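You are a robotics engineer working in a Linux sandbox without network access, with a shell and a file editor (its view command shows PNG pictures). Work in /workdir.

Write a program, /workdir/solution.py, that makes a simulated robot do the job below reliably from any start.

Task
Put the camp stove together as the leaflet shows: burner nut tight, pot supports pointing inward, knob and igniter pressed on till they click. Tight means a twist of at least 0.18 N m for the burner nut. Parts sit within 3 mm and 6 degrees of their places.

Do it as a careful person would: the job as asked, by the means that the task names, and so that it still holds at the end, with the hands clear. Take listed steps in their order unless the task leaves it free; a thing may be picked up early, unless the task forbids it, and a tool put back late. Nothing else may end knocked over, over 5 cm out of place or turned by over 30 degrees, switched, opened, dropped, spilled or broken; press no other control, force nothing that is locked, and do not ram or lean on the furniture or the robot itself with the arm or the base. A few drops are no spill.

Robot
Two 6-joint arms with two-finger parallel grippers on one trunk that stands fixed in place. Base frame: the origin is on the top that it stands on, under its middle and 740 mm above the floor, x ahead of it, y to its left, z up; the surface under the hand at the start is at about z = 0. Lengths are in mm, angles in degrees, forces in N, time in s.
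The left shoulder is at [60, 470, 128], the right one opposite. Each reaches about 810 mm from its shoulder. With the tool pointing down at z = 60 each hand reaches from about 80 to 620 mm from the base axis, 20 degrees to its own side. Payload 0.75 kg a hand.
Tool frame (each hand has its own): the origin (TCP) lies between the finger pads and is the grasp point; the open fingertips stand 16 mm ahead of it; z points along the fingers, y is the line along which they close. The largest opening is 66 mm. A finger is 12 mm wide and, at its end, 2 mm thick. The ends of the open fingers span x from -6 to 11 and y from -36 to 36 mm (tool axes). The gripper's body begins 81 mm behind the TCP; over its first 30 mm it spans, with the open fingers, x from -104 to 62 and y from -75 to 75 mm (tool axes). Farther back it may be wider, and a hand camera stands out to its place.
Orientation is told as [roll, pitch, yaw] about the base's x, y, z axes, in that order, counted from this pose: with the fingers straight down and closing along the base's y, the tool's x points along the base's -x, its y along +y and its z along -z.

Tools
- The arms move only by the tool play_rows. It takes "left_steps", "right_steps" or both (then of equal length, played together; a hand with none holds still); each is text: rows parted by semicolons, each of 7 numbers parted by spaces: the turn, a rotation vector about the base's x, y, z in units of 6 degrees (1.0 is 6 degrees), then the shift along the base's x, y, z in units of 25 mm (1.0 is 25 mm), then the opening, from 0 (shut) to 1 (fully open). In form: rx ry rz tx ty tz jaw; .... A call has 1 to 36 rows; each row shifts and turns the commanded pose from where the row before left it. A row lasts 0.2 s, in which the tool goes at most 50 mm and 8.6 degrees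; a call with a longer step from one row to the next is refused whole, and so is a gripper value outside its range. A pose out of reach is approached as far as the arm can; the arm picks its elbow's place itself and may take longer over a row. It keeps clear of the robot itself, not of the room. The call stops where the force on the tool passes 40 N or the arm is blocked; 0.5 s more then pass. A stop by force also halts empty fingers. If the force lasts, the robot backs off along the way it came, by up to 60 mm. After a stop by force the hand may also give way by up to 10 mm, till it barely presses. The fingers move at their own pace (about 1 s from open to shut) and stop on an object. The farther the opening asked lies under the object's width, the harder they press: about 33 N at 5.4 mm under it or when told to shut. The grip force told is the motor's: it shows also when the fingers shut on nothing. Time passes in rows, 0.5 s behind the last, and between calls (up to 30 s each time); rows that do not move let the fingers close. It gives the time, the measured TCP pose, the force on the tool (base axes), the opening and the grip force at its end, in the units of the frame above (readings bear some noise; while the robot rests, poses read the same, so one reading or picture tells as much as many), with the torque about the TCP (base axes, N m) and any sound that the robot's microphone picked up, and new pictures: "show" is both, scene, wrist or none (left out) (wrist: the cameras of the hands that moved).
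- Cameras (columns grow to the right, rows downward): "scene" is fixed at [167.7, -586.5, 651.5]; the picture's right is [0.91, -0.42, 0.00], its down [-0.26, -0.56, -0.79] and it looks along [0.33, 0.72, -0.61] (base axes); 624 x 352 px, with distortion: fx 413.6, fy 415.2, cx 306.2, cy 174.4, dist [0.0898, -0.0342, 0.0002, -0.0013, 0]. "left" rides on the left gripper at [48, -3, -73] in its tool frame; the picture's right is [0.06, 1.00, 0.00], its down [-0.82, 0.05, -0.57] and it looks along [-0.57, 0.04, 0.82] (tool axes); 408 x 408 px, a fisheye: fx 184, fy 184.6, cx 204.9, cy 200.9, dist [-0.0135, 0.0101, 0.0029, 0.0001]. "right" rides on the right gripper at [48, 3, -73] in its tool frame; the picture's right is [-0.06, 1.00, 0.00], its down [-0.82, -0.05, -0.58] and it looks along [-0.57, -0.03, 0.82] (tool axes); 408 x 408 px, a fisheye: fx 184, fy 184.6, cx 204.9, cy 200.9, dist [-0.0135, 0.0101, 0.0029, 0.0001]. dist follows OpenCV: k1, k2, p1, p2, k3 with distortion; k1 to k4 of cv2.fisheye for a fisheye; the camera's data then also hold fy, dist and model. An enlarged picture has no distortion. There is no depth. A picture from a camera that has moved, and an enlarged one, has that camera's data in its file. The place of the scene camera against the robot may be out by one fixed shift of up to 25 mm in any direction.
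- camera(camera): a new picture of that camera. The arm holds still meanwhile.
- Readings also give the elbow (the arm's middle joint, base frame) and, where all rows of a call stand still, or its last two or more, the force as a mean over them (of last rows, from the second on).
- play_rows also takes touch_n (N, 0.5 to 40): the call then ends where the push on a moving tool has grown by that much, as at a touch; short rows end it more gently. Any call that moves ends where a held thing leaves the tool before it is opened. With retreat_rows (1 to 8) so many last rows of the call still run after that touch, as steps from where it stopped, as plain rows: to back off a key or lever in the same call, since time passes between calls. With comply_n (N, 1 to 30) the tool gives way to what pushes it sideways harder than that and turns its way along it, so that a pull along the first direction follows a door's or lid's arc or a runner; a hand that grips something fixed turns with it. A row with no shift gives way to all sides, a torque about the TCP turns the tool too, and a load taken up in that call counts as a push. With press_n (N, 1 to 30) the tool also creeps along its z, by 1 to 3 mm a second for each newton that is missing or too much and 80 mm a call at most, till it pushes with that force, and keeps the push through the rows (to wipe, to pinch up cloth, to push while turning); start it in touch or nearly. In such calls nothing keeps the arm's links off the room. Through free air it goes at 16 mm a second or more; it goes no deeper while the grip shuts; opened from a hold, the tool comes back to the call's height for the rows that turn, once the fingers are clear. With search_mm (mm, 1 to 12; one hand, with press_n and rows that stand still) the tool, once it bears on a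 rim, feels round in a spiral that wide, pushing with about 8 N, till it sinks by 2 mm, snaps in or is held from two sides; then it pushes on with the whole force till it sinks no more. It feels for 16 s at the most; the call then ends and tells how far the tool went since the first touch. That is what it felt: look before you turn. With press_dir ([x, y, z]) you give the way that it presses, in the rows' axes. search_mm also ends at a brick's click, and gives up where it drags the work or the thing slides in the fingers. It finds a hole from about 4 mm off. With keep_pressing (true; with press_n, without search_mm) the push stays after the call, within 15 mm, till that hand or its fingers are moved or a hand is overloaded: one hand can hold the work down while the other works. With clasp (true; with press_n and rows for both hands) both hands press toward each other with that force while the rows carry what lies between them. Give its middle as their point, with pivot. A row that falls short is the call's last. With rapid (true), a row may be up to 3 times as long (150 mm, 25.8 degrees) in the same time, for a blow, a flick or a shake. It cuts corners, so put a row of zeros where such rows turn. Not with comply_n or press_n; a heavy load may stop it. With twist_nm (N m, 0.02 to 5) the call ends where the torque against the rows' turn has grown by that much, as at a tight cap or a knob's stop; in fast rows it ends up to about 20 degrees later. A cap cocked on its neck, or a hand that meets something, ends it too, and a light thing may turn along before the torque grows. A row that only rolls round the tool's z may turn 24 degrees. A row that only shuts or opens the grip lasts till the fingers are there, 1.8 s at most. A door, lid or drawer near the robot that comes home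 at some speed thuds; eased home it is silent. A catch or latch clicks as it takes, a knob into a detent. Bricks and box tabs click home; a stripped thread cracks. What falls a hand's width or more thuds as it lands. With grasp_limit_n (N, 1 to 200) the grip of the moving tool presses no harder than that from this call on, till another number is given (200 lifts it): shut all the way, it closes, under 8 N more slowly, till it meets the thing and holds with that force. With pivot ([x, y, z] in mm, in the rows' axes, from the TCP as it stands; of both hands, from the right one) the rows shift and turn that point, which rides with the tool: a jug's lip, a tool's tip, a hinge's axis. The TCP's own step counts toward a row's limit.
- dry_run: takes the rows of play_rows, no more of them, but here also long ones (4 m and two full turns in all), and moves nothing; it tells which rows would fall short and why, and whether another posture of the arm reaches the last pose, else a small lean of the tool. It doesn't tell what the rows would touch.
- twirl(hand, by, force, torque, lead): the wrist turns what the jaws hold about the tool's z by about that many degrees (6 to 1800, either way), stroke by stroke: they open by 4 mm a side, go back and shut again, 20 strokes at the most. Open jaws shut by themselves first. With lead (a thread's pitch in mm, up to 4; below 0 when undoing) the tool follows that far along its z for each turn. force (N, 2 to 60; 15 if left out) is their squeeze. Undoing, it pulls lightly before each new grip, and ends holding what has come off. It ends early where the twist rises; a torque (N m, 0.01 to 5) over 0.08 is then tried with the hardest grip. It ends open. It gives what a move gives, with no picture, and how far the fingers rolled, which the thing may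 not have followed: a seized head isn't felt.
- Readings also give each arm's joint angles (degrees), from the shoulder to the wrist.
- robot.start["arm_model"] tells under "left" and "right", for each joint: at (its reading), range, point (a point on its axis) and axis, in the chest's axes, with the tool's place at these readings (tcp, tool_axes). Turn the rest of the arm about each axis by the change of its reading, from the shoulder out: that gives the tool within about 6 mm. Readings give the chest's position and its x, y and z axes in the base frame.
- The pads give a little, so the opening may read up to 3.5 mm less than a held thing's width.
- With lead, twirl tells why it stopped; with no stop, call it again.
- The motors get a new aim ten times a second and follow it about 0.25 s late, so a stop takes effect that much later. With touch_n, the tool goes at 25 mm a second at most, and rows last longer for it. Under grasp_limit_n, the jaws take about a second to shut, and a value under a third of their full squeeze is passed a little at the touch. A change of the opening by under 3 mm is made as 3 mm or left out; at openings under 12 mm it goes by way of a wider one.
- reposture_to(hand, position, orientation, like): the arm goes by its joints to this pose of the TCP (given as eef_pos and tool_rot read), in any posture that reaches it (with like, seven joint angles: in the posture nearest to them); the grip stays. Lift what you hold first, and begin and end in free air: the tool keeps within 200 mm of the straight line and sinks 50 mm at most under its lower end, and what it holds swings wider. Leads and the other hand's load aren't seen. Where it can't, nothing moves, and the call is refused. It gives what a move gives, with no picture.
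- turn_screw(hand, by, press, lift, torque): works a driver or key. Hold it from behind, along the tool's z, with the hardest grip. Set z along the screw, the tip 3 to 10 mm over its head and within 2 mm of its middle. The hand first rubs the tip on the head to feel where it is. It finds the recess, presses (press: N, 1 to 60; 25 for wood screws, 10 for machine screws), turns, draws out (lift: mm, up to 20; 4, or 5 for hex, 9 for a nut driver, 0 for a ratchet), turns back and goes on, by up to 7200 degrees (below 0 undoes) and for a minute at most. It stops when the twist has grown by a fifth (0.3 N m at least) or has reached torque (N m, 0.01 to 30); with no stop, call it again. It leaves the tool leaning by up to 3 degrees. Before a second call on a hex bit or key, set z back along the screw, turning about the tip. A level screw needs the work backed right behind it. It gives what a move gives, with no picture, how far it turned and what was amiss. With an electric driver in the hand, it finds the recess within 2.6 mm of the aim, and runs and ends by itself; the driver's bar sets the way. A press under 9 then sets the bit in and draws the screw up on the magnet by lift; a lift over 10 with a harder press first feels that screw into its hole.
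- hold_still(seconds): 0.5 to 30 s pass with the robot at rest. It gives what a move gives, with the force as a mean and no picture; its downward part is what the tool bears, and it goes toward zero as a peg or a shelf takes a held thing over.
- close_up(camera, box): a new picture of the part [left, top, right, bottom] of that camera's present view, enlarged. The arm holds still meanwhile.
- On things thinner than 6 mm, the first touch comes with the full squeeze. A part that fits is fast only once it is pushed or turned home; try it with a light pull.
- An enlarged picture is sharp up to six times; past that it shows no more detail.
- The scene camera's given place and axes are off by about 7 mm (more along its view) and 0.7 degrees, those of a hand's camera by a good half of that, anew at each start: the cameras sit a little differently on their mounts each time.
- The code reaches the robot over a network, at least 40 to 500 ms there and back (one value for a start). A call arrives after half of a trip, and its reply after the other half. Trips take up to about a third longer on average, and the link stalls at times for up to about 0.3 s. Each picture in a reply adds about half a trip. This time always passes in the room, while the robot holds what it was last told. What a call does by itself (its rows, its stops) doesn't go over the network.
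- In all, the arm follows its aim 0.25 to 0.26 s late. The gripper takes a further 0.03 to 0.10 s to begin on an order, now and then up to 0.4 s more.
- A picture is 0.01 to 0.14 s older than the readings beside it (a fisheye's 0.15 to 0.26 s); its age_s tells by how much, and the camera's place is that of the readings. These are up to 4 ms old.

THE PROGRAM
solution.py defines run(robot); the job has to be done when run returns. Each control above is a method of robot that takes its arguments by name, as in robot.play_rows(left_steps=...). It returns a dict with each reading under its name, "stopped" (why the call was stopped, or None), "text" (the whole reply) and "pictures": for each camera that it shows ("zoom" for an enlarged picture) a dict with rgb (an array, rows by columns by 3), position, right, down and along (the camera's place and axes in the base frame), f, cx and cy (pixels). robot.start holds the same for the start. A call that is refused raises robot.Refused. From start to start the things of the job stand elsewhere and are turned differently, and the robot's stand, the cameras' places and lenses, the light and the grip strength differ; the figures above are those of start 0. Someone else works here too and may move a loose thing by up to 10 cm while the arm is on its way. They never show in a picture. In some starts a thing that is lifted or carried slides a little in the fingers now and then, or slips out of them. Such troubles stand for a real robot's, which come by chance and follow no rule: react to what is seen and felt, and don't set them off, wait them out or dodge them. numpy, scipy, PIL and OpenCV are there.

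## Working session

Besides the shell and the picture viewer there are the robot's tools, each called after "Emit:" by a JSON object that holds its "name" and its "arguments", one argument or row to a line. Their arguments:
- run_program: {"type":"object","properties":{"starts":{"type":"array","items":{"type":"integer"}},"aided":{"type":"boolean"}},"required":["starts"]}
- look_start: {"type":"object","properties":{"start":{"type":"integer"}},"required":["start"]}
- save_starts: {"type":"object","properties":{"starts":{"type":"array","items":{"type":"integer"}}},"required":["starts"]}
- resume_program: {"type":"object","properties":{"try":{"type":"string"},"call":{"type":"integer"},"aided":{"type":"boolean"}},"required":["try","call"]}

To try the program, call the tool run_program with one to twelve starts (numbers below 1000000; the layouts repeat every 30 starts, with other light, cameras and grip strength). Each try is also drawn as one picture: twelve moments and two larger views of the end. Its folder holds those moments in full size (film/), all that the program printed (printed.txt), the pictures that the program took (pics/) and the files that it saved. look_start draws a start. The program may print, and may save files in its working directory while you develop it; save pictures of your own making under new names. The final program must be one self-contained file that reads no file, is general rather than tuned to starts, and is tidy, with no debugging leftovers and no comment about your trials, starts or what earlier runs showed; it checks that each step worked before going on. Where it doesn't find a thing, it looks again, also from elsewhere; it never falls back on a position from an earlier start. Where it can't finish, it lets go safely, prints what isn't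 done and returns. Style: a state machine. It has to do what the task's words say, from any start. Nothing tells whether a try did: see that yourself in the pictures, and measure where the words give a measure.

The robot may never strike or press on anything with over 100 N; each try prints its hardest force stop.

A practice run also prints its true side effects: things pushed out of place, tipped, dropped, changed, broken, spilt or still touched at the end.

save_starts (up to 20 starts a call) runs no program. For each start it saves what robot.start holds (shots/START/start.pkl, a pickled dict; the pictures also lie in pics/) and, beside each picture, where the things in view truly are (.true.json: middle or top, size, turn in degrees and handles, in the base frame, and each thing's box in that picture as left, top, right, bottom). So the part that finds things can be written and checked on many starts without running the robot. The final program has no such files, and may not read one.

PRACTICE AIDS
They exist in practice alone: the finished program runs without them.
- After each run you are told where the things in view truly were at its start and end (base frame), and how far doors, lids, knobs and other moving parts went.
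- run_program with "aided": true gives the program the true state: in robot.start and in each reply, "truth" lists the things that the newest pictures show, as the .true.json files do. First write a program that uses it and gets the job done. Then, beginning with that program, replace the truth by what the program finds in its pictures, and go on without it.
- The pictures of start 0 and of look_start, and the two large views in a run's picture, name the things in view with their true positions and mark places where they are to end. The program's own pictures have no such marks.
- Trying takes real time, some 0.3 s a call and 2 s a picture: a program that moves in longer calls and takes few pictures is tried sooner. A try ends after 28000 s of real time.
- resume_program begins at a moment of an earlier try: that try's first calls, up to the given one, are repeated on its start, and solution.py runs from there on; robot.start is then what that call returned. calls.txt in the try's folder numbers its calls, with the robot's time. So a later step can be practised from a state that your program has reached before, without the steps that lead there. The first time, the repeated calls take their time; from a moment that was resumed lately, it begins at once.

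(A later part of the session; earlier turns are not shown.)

```bash
cd /workdir && sed -n '260,$p' runs/013_start6/say.txt | grep -v "truth" | cut -c1-150 | head -215
```

```text
[247 359s]    touch [ 0.   0.2 -0.1 -1.1  0.2  6.4] F [-0.3  1.4  3.2] tw -0.080 w 23.9
[248 361s]    press 3 [-0.1  0.1 -0.  -1.1  0.1  6.2] F [ 2.3 -3.4 11.9] tw -0.031 w 23.9
[251 366s] PLAN TIGHTEN burner nut seat right t0 [342. -16. 101.] q[  55.    2.   87. -153.] c0.0 -> -
[251 366s] GRIP
[255 381s]     see stove base 0.96 228 at [342.2 -16.9   0. ] off [0.1 0.  0.2 0.7 0.3 0. ]
[256 381s]     see burner nut 0.78 72 at [341.9 -17.1  81.7] off [ 0.2 -0.3  0.   0.1 -0.1  0.2]
[258 384s]     see stove base 0.96 194 at [342.1 -16.8  -0. ] off [ 0.1 -0.  -0.  -0.1 -0.1 -0. ]
[259 384s]     see burner nut 0.78 73 at [341.9 -16.9  81.6] off [ 0.1 -0.  -0.   0.1 -0.1  0. ]
[262 388s]    settle True [-0.6  0.3 -1.2]
[263 390s]    jaw 0 F [ 5.2  7.9 -0.3] tw 0.020 w 24.7
[263 390s] TIGHTEN
[264 392s]    press 5 [-1.1  2.4 84.6] F [-1.  -1.2  2.6] tw -0.020 w 24.7
[265 399s]    roll 150 at 149.1 [-3.1  0.  82.8] F [ 7.1 12.   9.2] tw 0.037 w 25.1
[265 399s] REWIND
[269 405s]     see stove base 0.94 163 at [341.  -18.6  -0.1] off [ 0.1 -0.1  0.7  1.8 -1.1 -0.1]
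[270 405s]     see burner nut 0.83 78 at [340.7 -18.6  80.7] off [ 0.2 -0.3 -0.  -0.  -0.4 -1. ]
[274 410s]    settle True [-0.6  0.3  1.1]
[275 411s]    jaw 0 F [-1.8 -1.7  3.4] tw 0.021 w 24.7
[275 411s] TIGHTEN
[276 413s]    press 5 [-1.5  2.4 85.4] F [ 3.2  4.8 10.1] tw -0.030 w 24.7
[277 421s]    roll 150 at 149.0 [-3.8 -0.5 83.3] F [ 6.2  8.4 11.7] tw 0.094 w 24.3
[277 421s] REWIND
[281 427s]     see stove base 0.94 162 at [341.  -18.2   0.2] off [ 0.1  0.   0.  -0.4 -0.1  0.2]
[282 427s]     see burner nut 0.83 77 at [340.6 -18.5  79.6] off [ 0.2 -0.2 -0.   0.3 -0.4 -1.1]
[284 430s]    settle True [-0.3  0.3 -0.6]
[285 431s]    jaw 0 F [ 1.9  2.7 -1.6] tw -0.000 w 23.9
[285 431s] TIGHTEN
[286 433s]    press 5 [-1.3  2.8 82.8] F [ 6.4  8.7 10.6] tw -0.019 w 23.9
[287 441s]    roll 150 at 149.1 [-2.9 -0.2 81.7] F [7.2 9.4 9.1] tw 0.027 w 23.9
[287 441s] REWIND
[291 447s]     see stove base 0.94 167 at [339.4 -20.4   0.2] off [ 0.1 -0.1  0.6  2.1 -1.7  0.2]
[292 447s]     see burner nut 0.84 78 at [339.2 -20.5  78.9] off [ 0.1 -0.2 -0.   0.1 -0.3 -0.7]
[293 448s]    settle True [ 0.4 -0.2  0.7]
[294 450s]    jaw 0 F [ 6.8 12.3  0.3] tw -0.020 w 24.7
[294 450s] TIGHTEN
[295 452s]    press 5 [-1.5  3.3 83.6] F [-0.5 -2.3  1.7] tw -0.029 w 24.7
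[296 460s]    roll 150 at 149.0 [-5.6 -0.  82.4] F [ 7.9 12.6  9.6] tw 0.048 w 23.9
[296 460s] REWIND
[300 465s]     see stove base 0.94 172 at [338.3 -21.3   0. ] off [ 0.1 -0.2  0.4  0.8 -1.2  0. ]
[301 465s]     see burner nut 0.77 72 at [338.  -21.5  77.5] off [ 0.2 -0.4  0.   0.2 -0.3 -1.4]
[302 467s]    settle True [-0.1  0.3  0.6]
[303 468s]    jaw 0 F [5.  7.4 0.5] tw 0.011 w 24.7
[303 468s] TIGHTEN
[304 470s]    press 5 [-1.2  2.6 82. ] F [3.4 4.7 6. ] tw -0.060 w 24.7
[305 478s]    roll 150 at 148.8 [-3.5  0.1 80.9] F [ 8.5 12.7  9.8] tw 0.037 w 23.9
[305 478s] REWIND
[309 484s]     see stove base 0.94 168 at [336.7 -23.4   0.1] off [ 0.1 -0.1  0.4  2.  -1.8  0.1]
[310 484s]     see burner nut 0.81 77 at [336.5 -23.6  76.8] off [ 0.2 -0.4 -0.   0.1 -0.2 -0.8]
[312 487s]    settle True [-0.1 -0.8 -1.2]
[313 488s]    jaw 0 F [2.3 3.9 1.1] tw -0.050 w 24.7
[313 488s] TIGHTEN
[314 490s]    press 12 [-0.7  1.8 76.6] F [ 2.9  4.4 11.7] tw -0.020 w 24.7
[315 500s]    <play_rows> stopped in row 24 (right hand): the torque grew by the amount asked; the commanded pose is now the measured one stopped in r
[315 500s]    roll 150 at 11.5 [ 2.9 -2.9 75. ] F [4.7 7.6 5. ] tw -0.012 w 23.9
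[316 502s]    press 14 [ 3.1 -2.9 74.9] F [ 0.  -1.6 22.7] tw 0.030 w 23.9
[317 503s]    roll 17 at 15.3 [ 2.9 -3.  74.9] F [ 0.6 -1.  21.4] tw 0.117 w 23.9
[318 504s]    roll 22 at 20.5 [ 2.6 -3.2 74.8] F [ 3.1  2.7 21.7] tw 0.170 w 23.9
[319 506s]    roll 27 at 25.3 [ 2.3 -3.5 74.8] F [ 3.4  4.6 21.7] tw 0.126 w 23.9
[320 507s]    roll 32 at 30.3 [ 2.  -3.6 74.8] F [-2.1 -5.7 18.3] tw 0.149 w 23.9
[321 508s]    roll 37 at 35.5 [ 1.7 -3.7 74.8] F [-4.4 -6.9 17.4] tw 0.159 w 23.9
[322 509s]    roll 42 at 40.8 [ 1.4 -4.  74.9] F [-4.4 -7.4 17.6] tw 0.070 w 23.9
[322 509s] REWIND
[326 514s]     see stove base 0.93 168 at [337.1 -23.8   0.2] off [ 0.1 -0.1  0.1  0.4  0.4  0.2]
[327 514s]     see burner nut 0.85 80 at [336.5 -23.6  75.9] off [ 0.  -0.1 -0.  -0.3 -0.6 -0.9]
[331 520s]    settle False [-0.2 -0.7  1.4]
[332 521s]    jaw 0 F [-0.1 -1.1  2.1] tw -0.000 w 24.7
[332 521s] TIGHTEN
[333 523s]    press 12 [-1.5  2.1 81. ] F [ 0.4 -0.8 14.5] tw -0.059 w 24.7
[335 537s]    roll 150 at 148.8 [-3.1 -0.4 76.9] F [ 7.7  9.5 13.3] tw 0.066 w 23.9
[335 537s] REWIND
[339 543s]     see stove base 0.94 171 at [336.2 -24.1   0. ] off [ 0.1 -0.1  0.2  0.2 -0.9  0. ]
[340 543s]     see burner nut 0.83 62 at [335.8 -24.3  75. ] off [ 0.2 -0.6  0.   0.2 -0.4 -0.9]
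[344 548s]    settle True [0.6 0.6 0.1]
[345 550s]    jaw 0 F [-0.7  0.1  4.3] tw -0.020 w 24.7
[345 550s] TIGHTEN
[346 552s]    press 12 [-1.7  3.6 78.7] F [ 5.6  9.3 17. ] tw 0.012 w 24.7
[347 562s]    <play_rows> stopped in row 32 (right hand): the torque grew by the amount asked; the commanded pose is now the measured one stopped in r
[347 562s]    roll 150 at 63.3 [-0.6 -3.8 75.1] F [3.5 6.7 4.2] tw -0.048 w 23.9
[348 565s]    press 18 [-0.3 -3.5 74.9] F [ 0.4  1.6 23.8] tw -0.066 w 23.9
[349 566s]    roll 68 at 66.9 [-0.5 -3.4 74.9] F [ 2.2  4.  26.6] tw 0.102 w 23.9
[350 567s]    roll 73 at 71.8 [-0.8 -3.4 74.8] F [ 1.8  3.2 26.5] tw 0.143 w 23.9
[351 568s]    roll 78 at 76.5 [-1.2 -3.3 74.9] F [-2.8 -4.7 23.4] tw 0.157 w 23.9
[352 569s]    roll 83 at 82.0 [-1.4 -3.2 74.9] F [-2.2 -4.1 24.8] tw 0.108 w 23.9
[353 570s]    roll 88 at 86.0 [-1.6 -3.1 74.9] F [-1.3 -2.3 23.5] tw 0.298 w 23.9
[357 575s]     see stove base 0.93 223 at [335.7 -23.3  -0.1] off [ 0.1  0.1  0.1 -0.9 -0.4 -0.1]
[357 575s] CHECK
[359 579s]     see stove base 0.94 239 at [335.3 -23.7  -0.1] off [-0.1 -0.2 -0.   0.4 -0.5 -0.1]
[360 579s]     see burner nut 0.65 59 at [335.1 -23.7  76.2] off [ 1.4  1.6 -0.   0.2 -0.3  1.3]
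[360 579s] PLAN LIFT pot support seat right t0 [ 276. -284.   80.] q[127.   2.  60. -54.] c0.0 -> right t0 [299. -67.  98.] q[80.  2. 76. 11.] c0.0
[360 579s] GRIP
[362 584s]     see pot support 0.84 106 at [ 275.6 -292.     6.3] off [ 0.1 -0.4 -0.2  4.3 -1.3  0.3]
[364 586s]     see pot support 0.72 91 at [ 275.6 -292.     5.7] off [-0.1 -0.3  0.1 -0.  -0.  -0.3]
[369 594s]    settle True [ 0.1 -0.1 -0.8]
[370 595s]    jaw 0 F [0.5 0.3 5.8] tw 0.010 w 4.2
[370 595s] LIFT
[373 600s]     see pot support 0.57 58 at [ 275.9 -291.4  120.8] off [ 0.  -0.2 -0.2  0.8 -0.3  0.3]
[373 600s] INSERT
[375 603s]     see stove base 0.90 153 at [335.5 -23.4   0.2] off [ 0.1  0.   0.1 -0.3  0.3  0.2]
[377 606s]     see stove base 0.81 79 at [335.9 -24.2  -0.1] off [-0.  -0.  -0.1  0.8  0.3 -0.1]
[378 606s]     see pot support 0.80 82 at [296.3 -69.7  50.1] off [0.1 0.1 0.4 0.1 0.2 0.2]
[382 611s]    settle False [-1.  -1.7  0. ]
[383 611s]     see stove base 0.82 76 at [335.8 -24.1   0.2] off [-0.  -0.  -0.  -0.1 -0.1  0.2]
[384 611s]     see pot support 0.82 84 at [295.7 -71.2  43.2] off [-0.   0.   0.   0.  -0.   0.1]
[386 614s]    settle True [-0.3  0.4 -0. ]
[387 614s]     see stove base 0.82 78 at [335.8 -24.   -0.3] off [-0.1 -0.  -0.  -0.1  0.1 -0.3]
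[388 614s]     see pot support 0.80 81 at [296.3 -68.9  42.8] off [-0.  -0.   0.1 -0.   0.  -0.1]
[389 617s]    touch [-0.5  0.7  0.1 -1.2 -1.7 15.8] F [ 0.6  2.2 16.6] tw 0.007 w 4.2
[391 635s]    <play_rows> None the right tool went since the first touch: [-0.6, 2.0, -1.2]
[391 635s]    felt [-0.7  2.2 -0.7 -3.6 -3.6 14.3] F [-3.  -7.8 10.4] tw -0.019 w 4.2
[391 635s] !!! insert: the pot support did not go in
[391 635s] RECOVER
[393 638s] PLAN LIFT pot support seat right t0 [295. -60. 178.] q[68.  2. 90. 12.] c0.0 -> right t0 [378. -60.  96.] q[ 63.   2.  83. -86.] c0.1
[393 638s] LIFT
[395 640s]     see pot support 0.66 71 at [290.5 -63.9 118.8] off [ 0.8  1.2 -0.8  2.7  0.7 -3. ]
[395 640s] INSERT
[397 644s]     see stove base 0.90 139 at [335.8 -23.7   0.4] off [ 0.1 -0.1  0.2 -0.4  0.   0.4]
[399 647s]     see stove base 0.82 43 at [336.1 -23.5   0.5] off [ 0.2  0.3  0.1 -0.1  0.3  0.5]
[400 647s]     see pot support 0.69 72 at [382.6 -64.5  48.6] off [ 0.2 -0.  -1.   0.1 -0.2 -0. ]
[402 650s]    settle True [ 0.2 -0.1 -0.1]
[403 650s]     see stove base 0.86 46 at [336.  -23.6   0.4] off [-0.1 -0.1 -0.4  0.  -0.1  0.4]
[404 650s]     see pot support 0.69 73 at [382.7 -63.   43.6] off [-0.  -0.8 -0.2  1.  -0.   0.2]
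[406 652s]    settle True [-0.1 -0.5 -0.1]
[407 652s]     see stove base 0.84 46 at [336.4 -23.9   0.3] off [-0.  -0.   0.   0.4  0.4  0.3]
[408 652s]     see pot support 0.71 75 at [382.2 -63.9  44.1] off [-0.3 -0.5 -0.   1.1 -0.3  0.8]
[412 658s]    settle False [-0.4 -0.7  2.1]
[413 660s]    touch [ 0.4  0.2 -0.1  0.8  0.2  7.8] F [0.6 0.1 1.6] tw -0.041 w 4.2
[414 662s]    touch [ 0.6  0.1 -0.2  0.9  0.8  2.1] F [-1.1 -1.6  2.4] tw -0.019 w 4.2
[415 664s]    press 3 [ 0.6  0.1 -0.6  0.9  0.8  1. ] F [2.4 3.  7.1] tw -0.100 w 4.2
[418 668s] CHECK
[420 670s]     see stove base 0.89 151 at [336.1 -23.2   0.7] off [-0.  -0.1  0.1 -0.7 -0.2  0.7]
[421 670s]     see pot support 0.67 85 at [380.9 -62.4  23.8] off [-0.1 -0.2  0.  -0.5 -0.8 -0.9]
[421 670s] PLAN LIFT pot support seat right t0 [ 340. -282.   80.] q[116.   2.  62. -61.] c0.1 -> right t0 [293.  13.  98.] q[ 55.   2.  87. 106.] c0.
[421 670s] GRIP
[423 674s]     see pot support 0.67 85 at [ 340.1 -283.9    5.7] off [-0.1 -0.1  0.1 -1.6 -0.  -0.3]
[425 676s]     see pot support 0.68 87 at [ 339.8 -284.6    6.5] off [-0.3 -0.  -0.1  0.7 -0.3  0.5]
[427 680s]    settle True [-0.5 -0.5 -0.8]
[428 681s]    jaw 0 F [-3.4 -1.3  0. ] tw -0.010 w 4.2
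[428 681s] LIFT
[431 686s]     see pot support 0.79 80 at [ 341.5 -284.5  118.9] off [ 0.4 -0.5  0.1  0.7  0.4 -0.2]
[431 686s] INSERT
[433 692s]     see stove base 0.89 165 at [335.4 -23.7  -0.2] off [ 0.1  0.1  0.1  0.4 -0.7 -0.2]
[435 696s]     see stove base 0.82 82 at [335.4 -23.7  -0.5] off [-0.1  0.   0.   0.  -0.  -0.5]
[436 696s]     see pot support 0.84 84 at [287.8  16.   46.2] off [-0.4 -0.6 -0.2  1.3 -0.6  1. ]
[440 700s]    settle False [-1.3  0.1 -2.7]
[441 700s]     see stove base 0.84 80 at [335.2 -23.9  -0.7] off [-0.2  0.1  0.1  0.1 -0.2 -0.7]
[442 700s]     see pot support 0.82 84 at [288.8  15.2  39.5] off [-0.3  0.5  0.1 -0.8 -0.2 -0.3]
[443 703s]    touch [-0.9 -0.2  0.2  0.3 -2.  15. ] F [5.  8.9 5.7] tw 0.023 w 4.2
[445 710s]    <play_rows> stopped in row 3 (right hand): it sank and bears again, or is held from two sides; the commanded pose is now the measured on
[445 710s]    felt [-2.4 -0.6  0.5 -0.1 -2.4 -0.5] F [1.4 4.1 4.1] tw 0.003 w 4.2
[446 712s]    press 3 [-0.6 -0.2 -0.2 -0.5 -0.3 -0.7] F [-3.4 -6.9  6.2] tw -0.033 w 4.2
[449 716s] CHECK
[451 718s]     see stove base 0.88 156 at [335.6 -23.9  -0.2] off [ 0.1  0.  -0.2  0.   0.4 -0.2]
[452 718s]     see pot support 0.81 102 at [289.9  14.8  23.5] off [-0.  -0.4 -0.1 -0.1  0.1 -0.3]
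[452 718s] PLAN LIFT pot support seat right t0 [ 331. -201.   80.] q[106.   2.  65. 130.] c0.2 -> right t0 [299. -67.  98.] q[80.  2. 76. 11.] c0.7
[452 718s] GRIP
[454 722s]     see pot support 0.74 94 at [ 331.2 -196.9    5.6] off [ 0.1 -0.1  0.1  0.1 -0.4 -0.4]
[456 724s]     see pot support 0.71 91 at [ 330.8 -197.7    5.3] off [ 0.3  0.2 -0.1 -0.7  0.5 -0.7]
[460 731s]    settle True [-0.4  0.1  0.6]
[461 732s]    jaw 0 F [1.5 1.3 0.2] tw 0.020 w 4.2
[461 732s] LIFT
[464 737s]     see pot support 0.72 72 at [ 331.5 -194.3  122.1] off [-0.5 -0.8  0.3  1.1 -0.6  1. ]
[464 737s] INSERT
[466 742s]     see stove base 0.89 116 at [335.4 -23.7  -0.1] off [-0.   0.   0.1 -0.2 -0.2 -0.1]
[468 745s]     see stove base 0.81 80 at [335.8 -24.3  -0.2] off [-0.  -0.  -0.1  0.7  0.4 -0.2]
[469 745s]     see pot support 0.82 83 at [296.1 -70.2  49.8] off [ 0.3 -0.1 -0.3 -0.   0.3  0. ]
[471 748s]    settle True [-0.1  0.  -1.1]
[472 748s]     see stove base 0.80 75 at [336.  -24.3   0.2] off [-0.  -0.1 -0.  -0.   0.2  0.2]
[473 748s]     see pot support 0.80 82 at [296.6 -69.9  42.3] off [ 0.1  0.  -0.1  0.1  0.1  0.2]
[474 750s]    touch [-0.1 -0.2 -0.1 -0.2  0.4  8. ] F [0.6 2.1 3. ] tw 0.012 w 4.2
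[475 752s]    touch [-0.1 -0.2 -0.  -0.   0.7  1.3] F [1.1 1.1 2.6] tw -0.010 w 4.2
[476 754s]    press 3 [-0.1 -0.1 -0.  -0.3  0.4 -0.3] F [1.1 3.7 9.8] tw -0.010 w 4.2
[479 758s] CHECK
[481 759s]     see stove base 0.86 120 at [335.8 -24.1  -0.2] off [ 0.   0.1  0.  -0.2 -0.2 -0.2]
[482 759s]     see pot support 0.83 104 at [296.7 -70.   23.9] off [ 0.2 -1.  -0.2  0.2  0.   0.1]
[482 759s] PLAN LIFT pot support seat right t-15 [ 267. -211.   80.] q[125.  17.  51. 121.] c0.2 -> right t-15 [371.  17.  98.] q[  60.   -1.   69. -1
[482 759s] GRIP
[484 766s]     see pot support 0.70 81 at [ 267.  -204.5    5.3] off [-0.3  0.2  0.1 -0.2 -0.9 -0.7]
[486 768s]     see pot support 0.68 76 at [ 267.5 -206.1    3.6] off [-0.6  0.5 -0.1 -1.6 -0.4 -2.4]
[488 772s]    settle True [-0.5 -0.3  0.1]
[489 774s]    jaw 0 F [-2.7 -2.   0.6] tw 0.015 w 4.2
[489 774s] LIFT
[492 778s]     see pot support 0.58 49 at [ 267.3 -197.5  120.5] off [ 0.5 -0.3 -0.2  4.6  0.2  0.9]
[492 778s] INSERT
[495 789s]     see stove base 0.92 43 at [335.4 -23.3   0.2] off [-0.2 -0.2  0.1 -0.8 -0.3  0.2]
[497 792s]     see stove base 0.95 55 at [335.6 -23.7  -0.1] off [-0.  -0.  -0.1  0.4  0.1 -0.1]
[498 792s]     see pot support 0.78 79 at [370.2  18.3  43.8] off [ 0.2 -0.3 -0.  -3.4  0.3  1.6]
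[502 797s]    settle False [-0.3 -1.2 -1.3]
[503 797s]     see stove base 0.93 47 at [335.6 -23.6   0.2] off [-0.   0.  -0.  -0.1 -0.   0.2]
[504 797s]     see pot support 0.78 80 at [375.1  21.5  42. ] off [-0.3 -0.7  0.1  1.  -0.4  0.4]
[505 799s]    settle True [ 0.  -0.4 -1. ]
[506 799s]     see stove base 0.95 47 at [335.8 -23.9   0. ] off [-0.  -0.  -0.1  0.3  0.2  0. ]
[507 799s]     see pot support 0.78 81 at [374.7  21.6  41.9] off [ 0.1 -0.  -0.1  0.   0.1 -0. ]
[508 801s]    touch [ 0.5 -0.4  0.1  0.4  1.1 14.5] F [-4.7 -6.8  4.2] tw 0.031 w 4.2
[510 808s]    <play_rows> stopped in row 3 (right hand): it sank and bears again, or is held from two sides; the commanded pose is now the measured on
[510 808s]    felt [ 0.9 -2.2  0.5  1.7  0.6 -0.4] F [ 0.4 -0.3  1.4] tw -0.029 w 4.2
[511 810s]    press 3 [ 0.2  0.1 -0.2 -0.7 -0.2 -1. ] F [-2.6 -6.2  4.5] tw -0.001 w 4.2
[514 814s] CHECK
[518 833s]     see stove base 0.82 81 at [335.5 -23.6   0.1] off [ 0.1  0.   0.1 -0.3 -0.3  0.1]
[519 833s]     see pot support 0.83 104 at [373.6  20.2  22.7] off [-0.1 -1.5 -0.1 -1.9 -0.5 -1.5]
[519 833s] !!! plan: no hand can bring the igniter home
[519 833s] RECOVER
[521 855s] !!! plan: no hand can bring the igniter home
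[521 855s] RECOVER
[523 874s] !!! plan: no hand can bring the igniter home
[523 874s] RECOVER
[525 894s] !!! plan: no hand can bring the igniter home
[525 894s] RECOVER
[527 912s] !!! plan: no hand can bring the igniter home
[527 912s] RECOVER
[529 932s] !!! plan: no hand can bring the igniter home
[529 932s] RECOVER
[531 953s] !!! plan: no hand can bring the igniter home
[531 953s] RECOVER
[533 974s] !!! plan: no hand can bring the igniter home
[533 974s] RECOVER
```

View /workdir/runs/013_start2/film.png

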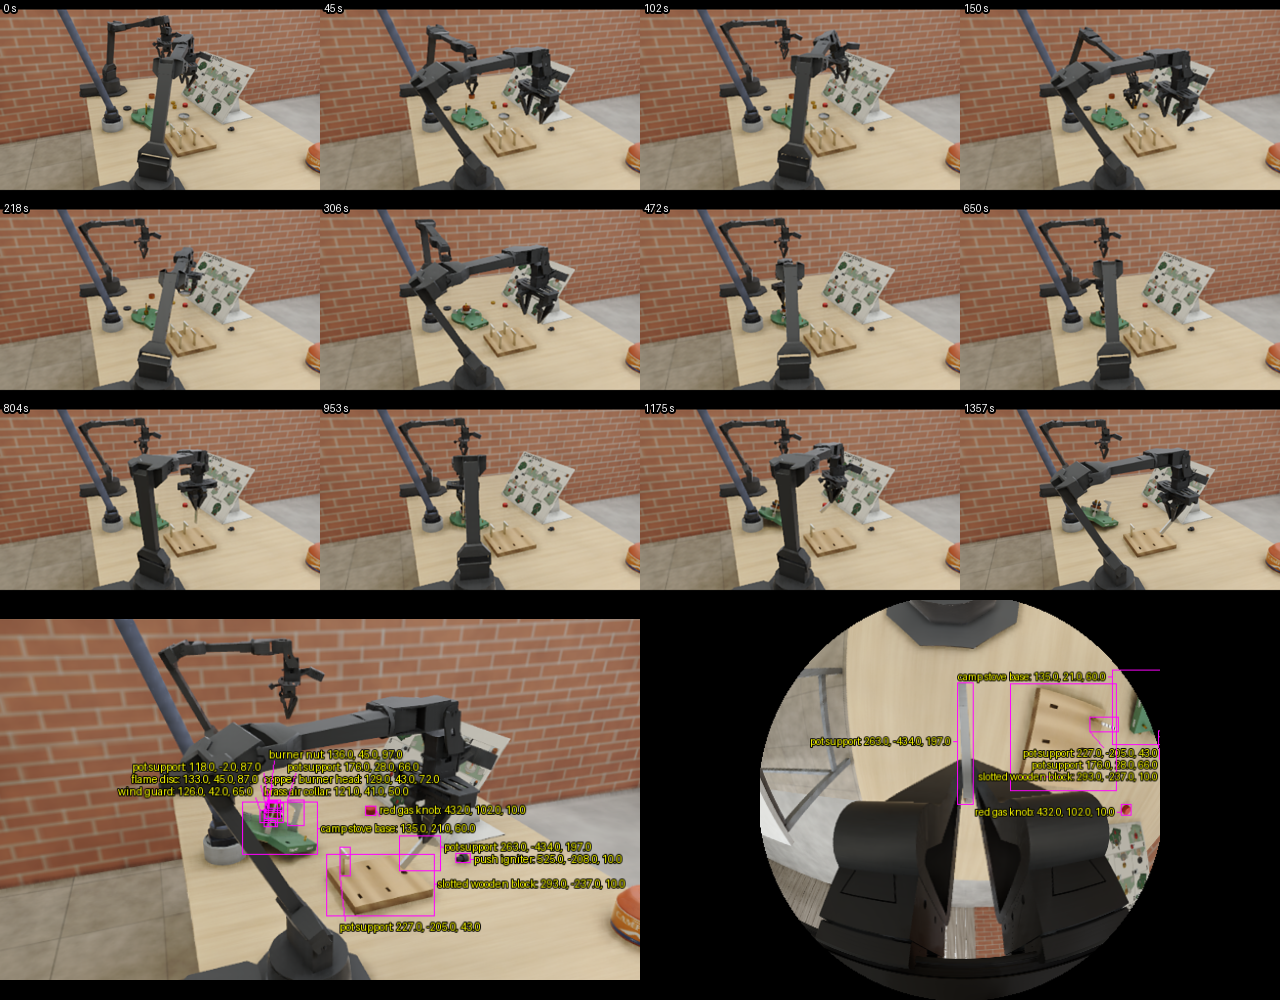

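```bash
cd /workdir && ls && wc -l src/* && cat src/10_geometry.py src/20_shapes.py
```

```text
an0.py
an1.py
an2.py
an3.py
an4.py
an5.py
an6.py
an7.py
an8.py
build.py
calls.py
dev
dims.py
ed.py
kin0.py
lay.py
lib0.py
lib1.py
maps.py
mont.py
old
pics
psim.py
replay.py
runs
shots
solution.py
src
start0
sv.py
t
  135 src/10_geometry.py
  309 src/20_shapes.py
  261 src/30_vision.py
  255 src/40_arm.py
  209 src/50_scene.py
  360 src/60_planner.py
  391 src/70_job.py
 1920 total
"""Puts a camp stove together with two arms, guided by the hand cameras.

Lengths are in mm and angles in degrees. A pose is a 4 x 4 matrix in the robot's
base frame unless its name says otherwise.
"""
from dataclasses import dataclass, replace
from enum import Enum, IntEnum, auto
from functools import cache, cached_property
from itertools import pairwise

import cv2
import numpy as np
from scipy.ndimage import map_coordinates
from scipy.optimize import least_squares
from scipy.spatial.transform import Rotation


class Trouble(Exception):
    """A step did not work out."""


# ---------------------------------------------------------------- geometry

def shift(x=0.0, y=0.0, z=0.0):
    pose = np.eye(4)
    pose[:3, 3] = x, y, z
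    return pose


def about_y(angle):
    c, s = np.cos(np.radians(angle)), np.sin(np.radians(angle))
    return np.array([[c, 0, s, 0], [0, 1, 0, 0], [-s, 0, c, 0], [0, 0, 0, 1]])


def about_z(angle):
    c, s = np.cos(np.radians(angle)), np.sin(np.radians(angle))
    return np.array([[c, -s, 0, 0], [s, c, 0, 0], [0, 0, 1, 0], [0, 0, 0, 1]])


def from_vector(vector):
    """The pose of a rotation vector and a shift, given as six numbers."""
    pose = shift(*vector[3:])
    pose[:3, :3] = Rotation.from_rotvec(np.radians(vector[:3])).as_matrix()
    return pose


def to_vector(pose):
    return np.r_[np.degrees(Rotation.from_matrix(pose[:3, :3]).as_rotvec()), pose[:3, 3]]


def inverse(pose):
    result = np.eye(4)
    result[:3, :3] = pose[:3, :3].T
    result[:3, 3] = -pose[:3, :3].T @ pose[:3, 3]
    return result


def carry(pose, points):
    """Points of the pose's own frame, told in the frame that the pose is given in."""
    return np.asarray(points, float) @ pose[:3, :3].T + pose[:3, 3]


def origin(pose):
    return pose[:3, 3]


def length(vectors):
    return np.linalg.norm(vectors, axis=-1)


def unit(vectors):
    return vectors / np.maximum(length(vectors), 1e-9)[..., None]


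def bearing(vector):
    return np.degrees(np.arctan2(vector[1], vector[0]))


def wrap(angle):
    return (angle + 180) % 360 - 180


def lean(pose):
    """How far the pose's z axis is from upright."""
    return np.degrees(np.arccos(np.clip(pose[2, 2], -1, 1)))


def angle_between(poses, pose):
    """How far each of the poses is turned against one pose."""
    return np.degrees(np.arccos(np.clip(((poses[..., :3, :3] * pose[:3, :3]).sum((-1, -2)) - 1) / 2, -1, 1)))


def turned_about(point, rotation, pose):
    """The pose, turned by a rotation vector about a point."""
    return from_vector(np.r_[rotation, point]) @ shift(*-np.asarray(point)) @ pose


def standing(x, y, yaw=0.0, z=0.0):
    return shift(x, y, z) @ about_z(yaw)


def pointing_down(yaw, tilt=0.0):
    """A tool whose camera looks toward yaw and whose fingers are raised that way by tilt."""
    return about_z(yaw) @ about_y(180 - tilt)


# -------------------------------------------------------------- kinematics

UPPER_ARM, ELBOW_SET, FOREARM, HAND = 300.0, 60.0, 300.0, 200.0
# Narrower than the joints' ranges: a stretched arm or a straight wrist moves badly.
JOINT_LOW = np.array([-170.0, -95.0, 33.0, -150.0, 12.0, -172.0])
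JOINT_HIGH = np.array([170.0, 68.0, 160.0, 150.0, 121.0, 172.0])


def forward(shoulder, q):
    return (shift(*shoulder) @ about_z(q[0]) @ about_y(q[1]) @ shift(ELBOW_SET, 0, UPPER_ARM)
            @ about_y(q[2]) @ shift(z=FOREARM)
            @ about_z(q[3]) @ about_y(q[4]) @ about_z(q[5]) @ shift(z=HAND))


def backward(shoulder, poses):
    """The joint angles of one or many tool poses, elbow up; the arm is straight if it is too far."""
    x, y, z = np.moveaxis(poses[..., :3, 3] - HAND * poses[..., :3, 2] - shoulder, -1, 0)
    upper, kink = np.hypot(UPPER_ARM, ELBOW_SET), np.arctan2(ELBOW_SET, UPPER_ARM)
    bend = np.arccos(np.clip((x * x + y * y + z * z - upper ** 2 - FOREARM ** 2) / (2 * upper * FOREARM), -1, 1))
    turn = np.arctan2(y, x)
    rise = np.arctan2(np.hypot(x, y), z) - np.arctan2(FOREARM * np.sin(bend), upper + FOREARM * np.cos(bend))
    side = np.stack([-np.sin(turn), np.cos(turn), 0 * turn], -1)
    along = np.stack([np.cos(turn) * np.sin(rise + bend), np.sin(turn) * np.sin(rise + bend), np.cos(rise + bend)], -1)
    hand = np.stack([np.cross(side, along), side, along], -2) @ poses[..., :3, :3]
    return np.degrees(np.stack([turn, rise - kink, bend + kink, np.arctan2(hand[..., 1, 2], hand[..., 0, 2]),
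                                np.arccos(np.clip(hand[..., 2, 2], -1, 1)),
                                np.arctan2(hand[..., 2, 1], -hand[..., 2, 0])], -1))


# ------------------------------------------------------------ solids and edges

@dataclass(frozen=True)
class Solid:
    """A box between two corners in its pose's frame, or the upright cylinder within that box."""
    low: np.ndarray
    high: np.ndarray
    round: bool
    pose: np.ndarray

    def moved(self, pose):
        return replace(self, pose=pose @ self.pose)

    def distance(self, points):
        points = carry(inverse(self.pose), points)
        gaps = np.maximum(self.low - points, points - self.high)
        if self.round:
            gaps = np.stack([length(points[..., :2]) - self.high[0], gaps[..., 2]], -1)
        return length(np.maximum(gaps, 0)) + np.minimum(gaps.max(-1), 0)

    def hides(self, points, eye, margin):
        """Which points the solid, grown by the margin, hides from the eye."""
        points, eye = carry(inverse(self.pose), points), carry(inverse(self.pose), eye)
        ray = np.where(np.abs(eye - points) < 1e-6, 1e-6, eye - points)
        enter, leave = np.sort([(self.low - margin - points) / ray, (self.high + margin - points) / ray], axis=0)
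        enter, leave = np.maximum(enter.max(1), 0), np.minimum(leave.min(1), 1)
        if not self.round:
            return enter < leave
        nearest = np.clip(-(points * ray)[:, :2].sum(1) / (ray[:, :2] ** 2).sum(1), enter, leave)
        return (enter < leave) & (length((points + nearest[:, None] * ray)[:, :2]) < self.high[0] + margin)


def box(low, high):
    return Solid(np.array(low, float), np.array(high, float), False, np.eye(4))


def cylinder(radius, low, high, x=0.0, y=0.0):
    return Solid(np.array([-radius, -radius, low]), np.array([radius, radius, high]), True, shift(x, y))


def footprint(solids, height):
    """Gives a function that tells how far points of the table lie outside the solids' cut at this height."""
    return lambda points: np.min([solid.distance(points + (0, 0, height)) for solid in solids], axis=0)


def unhidden(points, eye, solids, margin):
    seen = np.ones(len(points), bool)
    for solid in solids:
        seen &= ~solid.hides(points, eye, margin)
    return seen


# What an edge's inner side has more of than its outer side, as red, green, blue.
ANY, WHITER, GREENER = np.zeros(3), np.array([0.4, 0.4, 0.8]), np.array([-1.2, 1.0, 0.2])
DARKER, YELLOWER, BLUER = np.full(3, -0.6), np.array([0.9, 0.4, 0]), np.array([-0.8, 0, 1.3])


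def edge_line(start, end, count, inward=(0, 0, 0), contrast=ANY):
    """Edge samples, one to a row: place, direction, inner side and contrast."""
    start, end = np.array(start, float), np.array(end, float)
    along = 0.1 + 0.8 * (np.arange(count) + 0.5) / count
    return np.c_[start + along[:, None] * (end - start),
                 np.tile(np.r_[unit(end - start), unit(np.array(inward, float)), contrast], (count, 1))]


def edge_arc(centre, radius, count, contrast=ANY, first=0.0, last=360.0):
    angle = np.radians(np.linspace(first, last, count, endpoint=False))
    out = np.c_[np.cos(angle), np.sin(angle), 0 * angle]
    return np.c_[centre + radius * out, np.cross([0, 0, 1], out), -out, np.tile(contrast, (count, 1))]


def edge_rectangle(half_x, half_y, counts, contrast):
    edges = []
    for s in (1, -1):
        edges.append(edge_line((-half_x, s * half_y, 0), (half_x, s * half_y, 0), counts[0], (0, -s, 0), contrast))
        edges.append(edge_line((s * half_x, -half_y, 0), (s * half_x, half_y, 0), counts[1], (-s, 0, 0), contrast))
    return np.vstack(edges)


def carry_edges(pose, edges):
    turn = pose[:3, :3].T
    return np.c_[carry(pose, edges[:, :3]), edges[:, 3:6] @ turn, edges[:, 6:9] @ turn, edges[:, 9:]]


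# ---------------------------------------------------------------- the hand

# The fingertips' middle and end in the tool frame, and the widest opening.
TIP_X, TIP_Z, OPENING = 3.5, 16.0, 66.0
FINGERTIPS = shift(TIP_X, 0, TIP_Z)


def finger_corners(width, side):
    """A finger's outline as its camera sees it, from its back over the tip to its far edge."""
    corners = np.array([(8.76, 10.8, -4), (4.97, 1.38, TIP_Z), (4.97, -0.07, TIP_Z),
                        (-4.96, -0.07, TIP_Z), (-12, 1.87, -4)])
    return (corners + (TIP_X, width / 2, 0)) * (1, side, 1)


def finger_edges(width):
    edges = []
    for side in (1, -1):
        back, outer, near, far, flank = finger_corners(width, side)
        edges += [edge_line(back, outer, 12, (0, 0, -1), DARKER), edge_line(outer, near, 2, (0, 0, -1), DARKER),
                  edge_line(near, far, 12, (0, side, 0), DARKER), edge_line(far, flank, 12, (0, side, 0), DARKER)]
    return np.vstack(edges)


def behind_fingers(points, eye, width, margin=0.012):
    """Which points, given in the tool frame, lie in line with a finger as seen from the eye."""
    rays = unit(points - eye)
    hidden = np.zeros(len(points), bool)
    for side in (1, -1):
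        corners = finger_corners(width, side) - eye
        normals = unit(np.cross(corners[:-1], corners[1:]))
        normals *= np.sign(normals @ (corners[0] + corners[-1]))[:, None]
        hidden |= (rays @ normals.T > -margin).all(-1)
    return hidden


@cache
def hand_balls(width):
    """Balls that cover the hand at an opening: their middles in the tool frame, and their radii."""
    balls = []
    for back in (0, 5, 10, 16, 23, 31, 40, 50, 61):
        balls += [(x, side * (width / 2 + out), TIP_Z - back, 0.6 + 0.09 * back)
                  for x in np.linspace(-1.5 - 0.385 * back, 8.5 + 0.35 * back, 3)
                  for out in (0, min(2 + 0.46 * back, 26)) for side in (1, -1)]
    balls += [(x, y, z, 8) for x, z in ((-18, -68), (2, -68), (22, -68), (-18, -95), (22, -95))
              for y in np.linspace(-74, 74, 11)]
    balls += [(x, y, z, 6) for x in (44, 62) for y in (-8, 8) for z in (-70, -91)]
    balls += [(x, y, z, 8) for x in np.linspace(-33, -111, 6) for y in (-21, 0, 21) for z in (-92, -133)]
    balls += [(0, 0, z, 45) for z in (-130, -165, -200)]
    balls = np.array(balls)
    return balls[:, :3], balls[:, 3]


def opening_for(shape):
    return min(OPENING, shape.width + 17)


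@dataclass(frozen=True, eq=False)
class Grip:
    """A way to hold a thing."""
    held: np.ndarray    # the thing's pose in the tool frame
    tilt: float         # between the fingers and the thing's axis
    cost: float


def grip_down_to(height, tilt, yaw=0.0, cost=0.0, x=TIP_X):
    """The grip whose fingertips reach down to this height, with the thing's z axis at the tool's x."""
    inset = 5.0
    height += inset * (abs(np.cos(np.radians(tilt))) + abs(np.sin(np.radians(tilt))))
    return Grip(inverse(shift(z=height) @ pointing_down(yaw, tilt) @ shift(-x, 0, inset - TIP_Z)), tilt, cost)


# --------------------------------------------------------------- the things

class Colour(IntEnum):
    WOOD = 0
    DARK = 1
    GREY = 2
    BRASS = 3
    COPPER = 4
    RED = 5
    GREEN = 6
    HIDDEN = 7


ANY_SPIN = np.array([about_z(angle) for angle in range(0, 360, 10)])
TILTS = {0: 0.0, 10: 0.15, 20: 0.4, 30: 0.9, 40: 1.8, -15: 0.8}     # and what each costs


class Turned:
    """A round part. Its frame has the origin at the middle of its foot and z along its axis."""
    spins = ANY_SPIN

    def __init__(self, name, cylinders, circles, paint, bite, tilts=TILTS):
        """Takes its cylinders (radius, from z, to z), the circles that show as edges (radius, z), the
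        colours that show on circles (colour, radius, z), and how far below its top the fingertips reach."""
        self.name, self.cylinders, self.circles, self.paint, self.bite = name, cylinders, circles, paint, bite
        self.solids = [cylinder(*sizes) for sizes in cylinders]
        self.radius = max(radius for radius, _, _ in cylinders)
        self.height = max(high for _, _, high in cylinders)
        self.width = 2 * self.radius
        self.colour = paint[0][0]
        self.grips = [grip_down_to(self.height - bite, tilt, cost=cost) for tilt, cost in tilts.items()]
        self.landmarks = np.vstack([edge_arc((0, 0, z), self.radius, 8)[:, :3] for z in (0, self.height)])
        # How it rests on the table: a slim part on its side, another on its foot.
        self.lying = self.height > self.width
        self.rest = shift(z=self.radius) @ about_y(90) @ shift(z=-self.height / 2) if self.lying else np.eye(4)

    def edges(self, eye):
        """The edges that are seen from the eye, in the thing's frame."""
        edges = [edge_arc((0, 0, z), radius, int(14 + 2 * radius)) for radius, z in self.circles]
        for radius, low, high in self.cylinders:
            spread = np.degrees(np.arccos(min(1.0, radius / max(length(eye[:2]), 1e-6))))
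            if spread > 30:
                for side in (1, -1):
                    x, y, _ = carry(about_z(bearing(eye) + side * spread), (radius, 0, 0))
                    edges.append(edge_line((x, y, low), (x, y, high), int(2 + (high - low) / 2.5)))
        edges = np.vstack(edges)
        return edges[unhidden(edges[:, :3], eye, self.solids, -0.15)]


class Support:
    """A pot support. Its frame has the origin under its leg and its arm along -x."""
    name, width, bite, lying = "pot support", 5.0, 16.0, False
    spins = np.eye(4)[None]
    solids = [box((-7, -2.5, 0), (7, 2.5, 72)), box((-30, -2.5, 58), (10, 2.5, 72))]
    landmarks = np.array([(7, 0, 0), (-7, 0, 0), (10, 0, 74), (-30, 0, 74)], float)
    # The camera sees the foot only from the side without the arm.
    grips = [grip_down_to(58, 0, 180), grip_down_to(58, 15, 180, 1.5), grip_down_to(58, -15, 180, 2.0),
             grip_down_to(58, 0, 0, 4.0), grip_down_to(58, 15, 0, 4.5)]

    def edges(self, eye):
        ridge = [(10 - 4 * k, 74 - 1.5 * (k % 2)) for k in range(11)]
        edges = [edge_line((x, -2.5, z), (x, 2.5, z), 2) for x, z in ridge[1:-1]]
        edges += [edge_line((x, -2.5, z), (x, 2.5, z), 6, (-x, 0, 0), BLUER) for x, z in (ridge[0], ridge[-1])]
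        edges.append(edge_line((7, -2.5, 0), (7, 2.5, 0), 8))
        for y in (2.5, -2.5):
            edges += [edge_line((a[0], y, a[1]), (b[0], y, b[1]), 3, (0, -y, 0), BLUER)
                      for a, b in zip(ridge, ridge[1:])]
            edges += [edge_line((7, y, 0), (7, y, 50), 20), edge_line((10, y, 66), (10, y, 74), 4)]
        edges = np.vstack(edges)
        return edges[unhidden(edges[:, :3], eye, self.solids, -0.3)]


class Stove:
    """The stove's base. Its frame has the origin under the burner post and the control tab along -y."""
    name, width, bite, lying = "stove base", 9.0, 25.0, False
    spins = ANY_SPIN
    radius, top, tab_side, tab_end, post_top = 80.0, 20.5, 52.0, 126.0, 85.0
    stem, hole = (28.0, -104.0, 34.0), (-30.0, -104.0, 20.5)
    sockets = [about_z(45 + 90 * k) @ shift(60, 0, 39) for k in range(4)]
    solids = ([cylinder(radius, 0, top), box((-tab_side, -tab_end, 0), (tab_side, 0, top)),
               cylinder(4.5, top, post_top), cylinder(3, top, stem[2], *stem[:2])]
              + [box((-12, -7, -18), (12, 7, 0)).moved(socket) for socket in sockets])
    landmarks = np.vstack([edge_arc((0, 0, top), radius, 16)[:, :3],
                           [(x, -y, 20) for x in (-52, 0, 52, 64) for y in (90, 126)]])
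    grips = [grip_down_to(height, tilt, cost=cost + extra)
             for height, extra in ((60, 0), (77, 2)) for tilt, cost in TILTS.items()]

    def edges(self, eye):
        side, end, top = self.tab_side, self.tab_end, self.top
        rim = np.vstack([edge_arc((0, 0, 16.8), self.radius, 50, GREENER, -45, 225),
                         edge_line((-side, -end, top), (side, -end, top), 18, (0, 1, 0), GREENER)]
                        + [edge_line((x, -66, top), (x, -end, top), 12, (-x, 0, 0), GREENER) for x in (side, -side)])
        wall_seen = (unit(eye - rim[:, :3]) * rim[:, 6:9]).sum(1) < 0
        rim[wall_seen, 9:] = -0.8 * DARKER
        socket = np.vstack([edge_rectangle(12, 7, (7, 4), WHITER), edge_rectangle(7.35, 2.8, (5, 2), -WHITER)])
        return np.vstack([rim, edge_arc(self.hole, 6.1, 14, DARKER), edge_arc(self.stem, 2.05, 6, YELLOWER),
                          edge_arc((0, 0, self.post_top), 3.05, 8, YELLOWER)]
                         + [carry_edges(place, socket) for place in self.sockets])


class Block:
    """The wooden block that the supports stand in. Its frame has the origin under their middle."""
    name = "wooden block"
    solids = [box((-75, -57.5, 0), (75, 122.5, 20))]
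    slots = [standing(x, y, 0 if x > 0 else 180, 6) for x in (44, -44) for y in (32.5, -32.5)]
    hole = (0, 92, 20)


class Leaflet:
    """The leaflet's stand. Its frame has the origin under the middle of its front edge and x to its back."""
    name = "leaflet"
    solids = [box((0, -210, -9), (193, 210, 4)), box((-4, -215, 0), (30, 215, 310)).moved(about_y(30))]


COLLAR = Turned("air collar", [(12, 0, 18)], [(11.65, 18), (6.17, 18), (12, 0.2)], [(Colour.BRASS, 9, 18)], 13)
GUARD = Turned("wind guard", [(29, 0, 13)], [(29, 13), (27.4, 13), (29, 0)], [(Colour.GREY, 18, 13)], 10)
HEAD = Turned("burner head", [(19, 0, 23)], [(18.7, 23), (6.2, 23), (19, 0.2)], [(Colour.COPPER, 13, 23)], 10)
DISC = Turned("flame disc", [(23, 0, 9)], [(22.75, 9), (6.17, 9), (23, 0.2)], [(Colour.DARK, 15, 9)], 7.5)
NUT = Turned("burner nut", [(13, 0, 12)], [(12.65, 12), (5.55, 12), (13, 0.2)], [(Colour.BRASS, 9, 12)], 10)
KNOB = Turned("gas knob", [(15, 0, 17), (13, 17, 19)], [(13, 19), (15, 17), (15, 0)], [(Colour.RED, 9, 19)], 15)
IGNITER = Turned("igniter", [(6, 1.5, 14), (10, 14, 27), (6.5, 27, 33)],
                 [(4.5, 0), (6, 1.5), (10, 14), (10, 27), (6.5, 33)],
                 [(Colour.DARK, 10, 20), (Colour.DARK, 6, 6), (Colour.COPPER, 6.5, 30.5)], 16.5,
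                 {**TILTS, -45: 0.0, -40: 0.3, -90: 0.0, 90: 0.0, -70: 0.4, 110: 0.4, -110: 0.8, 70: 0.8, 130: 1.5})
SUPPORT, STOVE, BLOCK, LEAFLET = Support(), Stove(), Block(), Leaflet()
TWIST_GRIP = grip_down_to(3.8, 0, x=0.0)    # holds the nut on the wrist's axis

TABLE = box((-70, -900, -50), (900, 900, 0))
ROBOT = [cylinder(50, 0, 55), cylinder(33, 55, 105), cylinder(22, 105, 600, -8),
         cylinder(105, 0, 25, 55, 470), cylinder(105, 0, 25, 55, -470),
         cylinder(70, 25, 170, 60, 470), cylinder(70, 25, 170, 60, -470)]


@dataclass(frozen=True, eq=False)
class Seat:
    """Where a part belongs."""
    pose: np.ndarray    # in the stove's frame
    entry: float        # how far above it the part first meets the stove
    perch: float = 0.0  # how far above it the part rests till it is screwed or clicked home


def post_seat(height, perch=0.0):
    return Seat(shift(z=height), STOVE.post_top - height, perch)


SOCKET_SEATS = [Seat(socket @ shift(z=-15), 15) for socket in STOVE.sockets]

# The leaflet's steps: each part and the seats that it may take.
STEPS = ([(COLLAR, [post_seat(22)]), (GUARD, [post_seat(40)]), (HEAD, [post_seat(43)]), (DISC, [post_seat(66)]),
          (NUT, [post_seat(75, 6.4)])] + 4 * [(SUPPORT, SOCKET_SEATS)]
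         + [(IGNITER, [Seat(shift(*STOVE.hole[:2], 6.5), 14, 1.5)]),
            (KNOB, [Seat(shift(*STOVE.stem[:2], 21), 13, 1.0)])])
```

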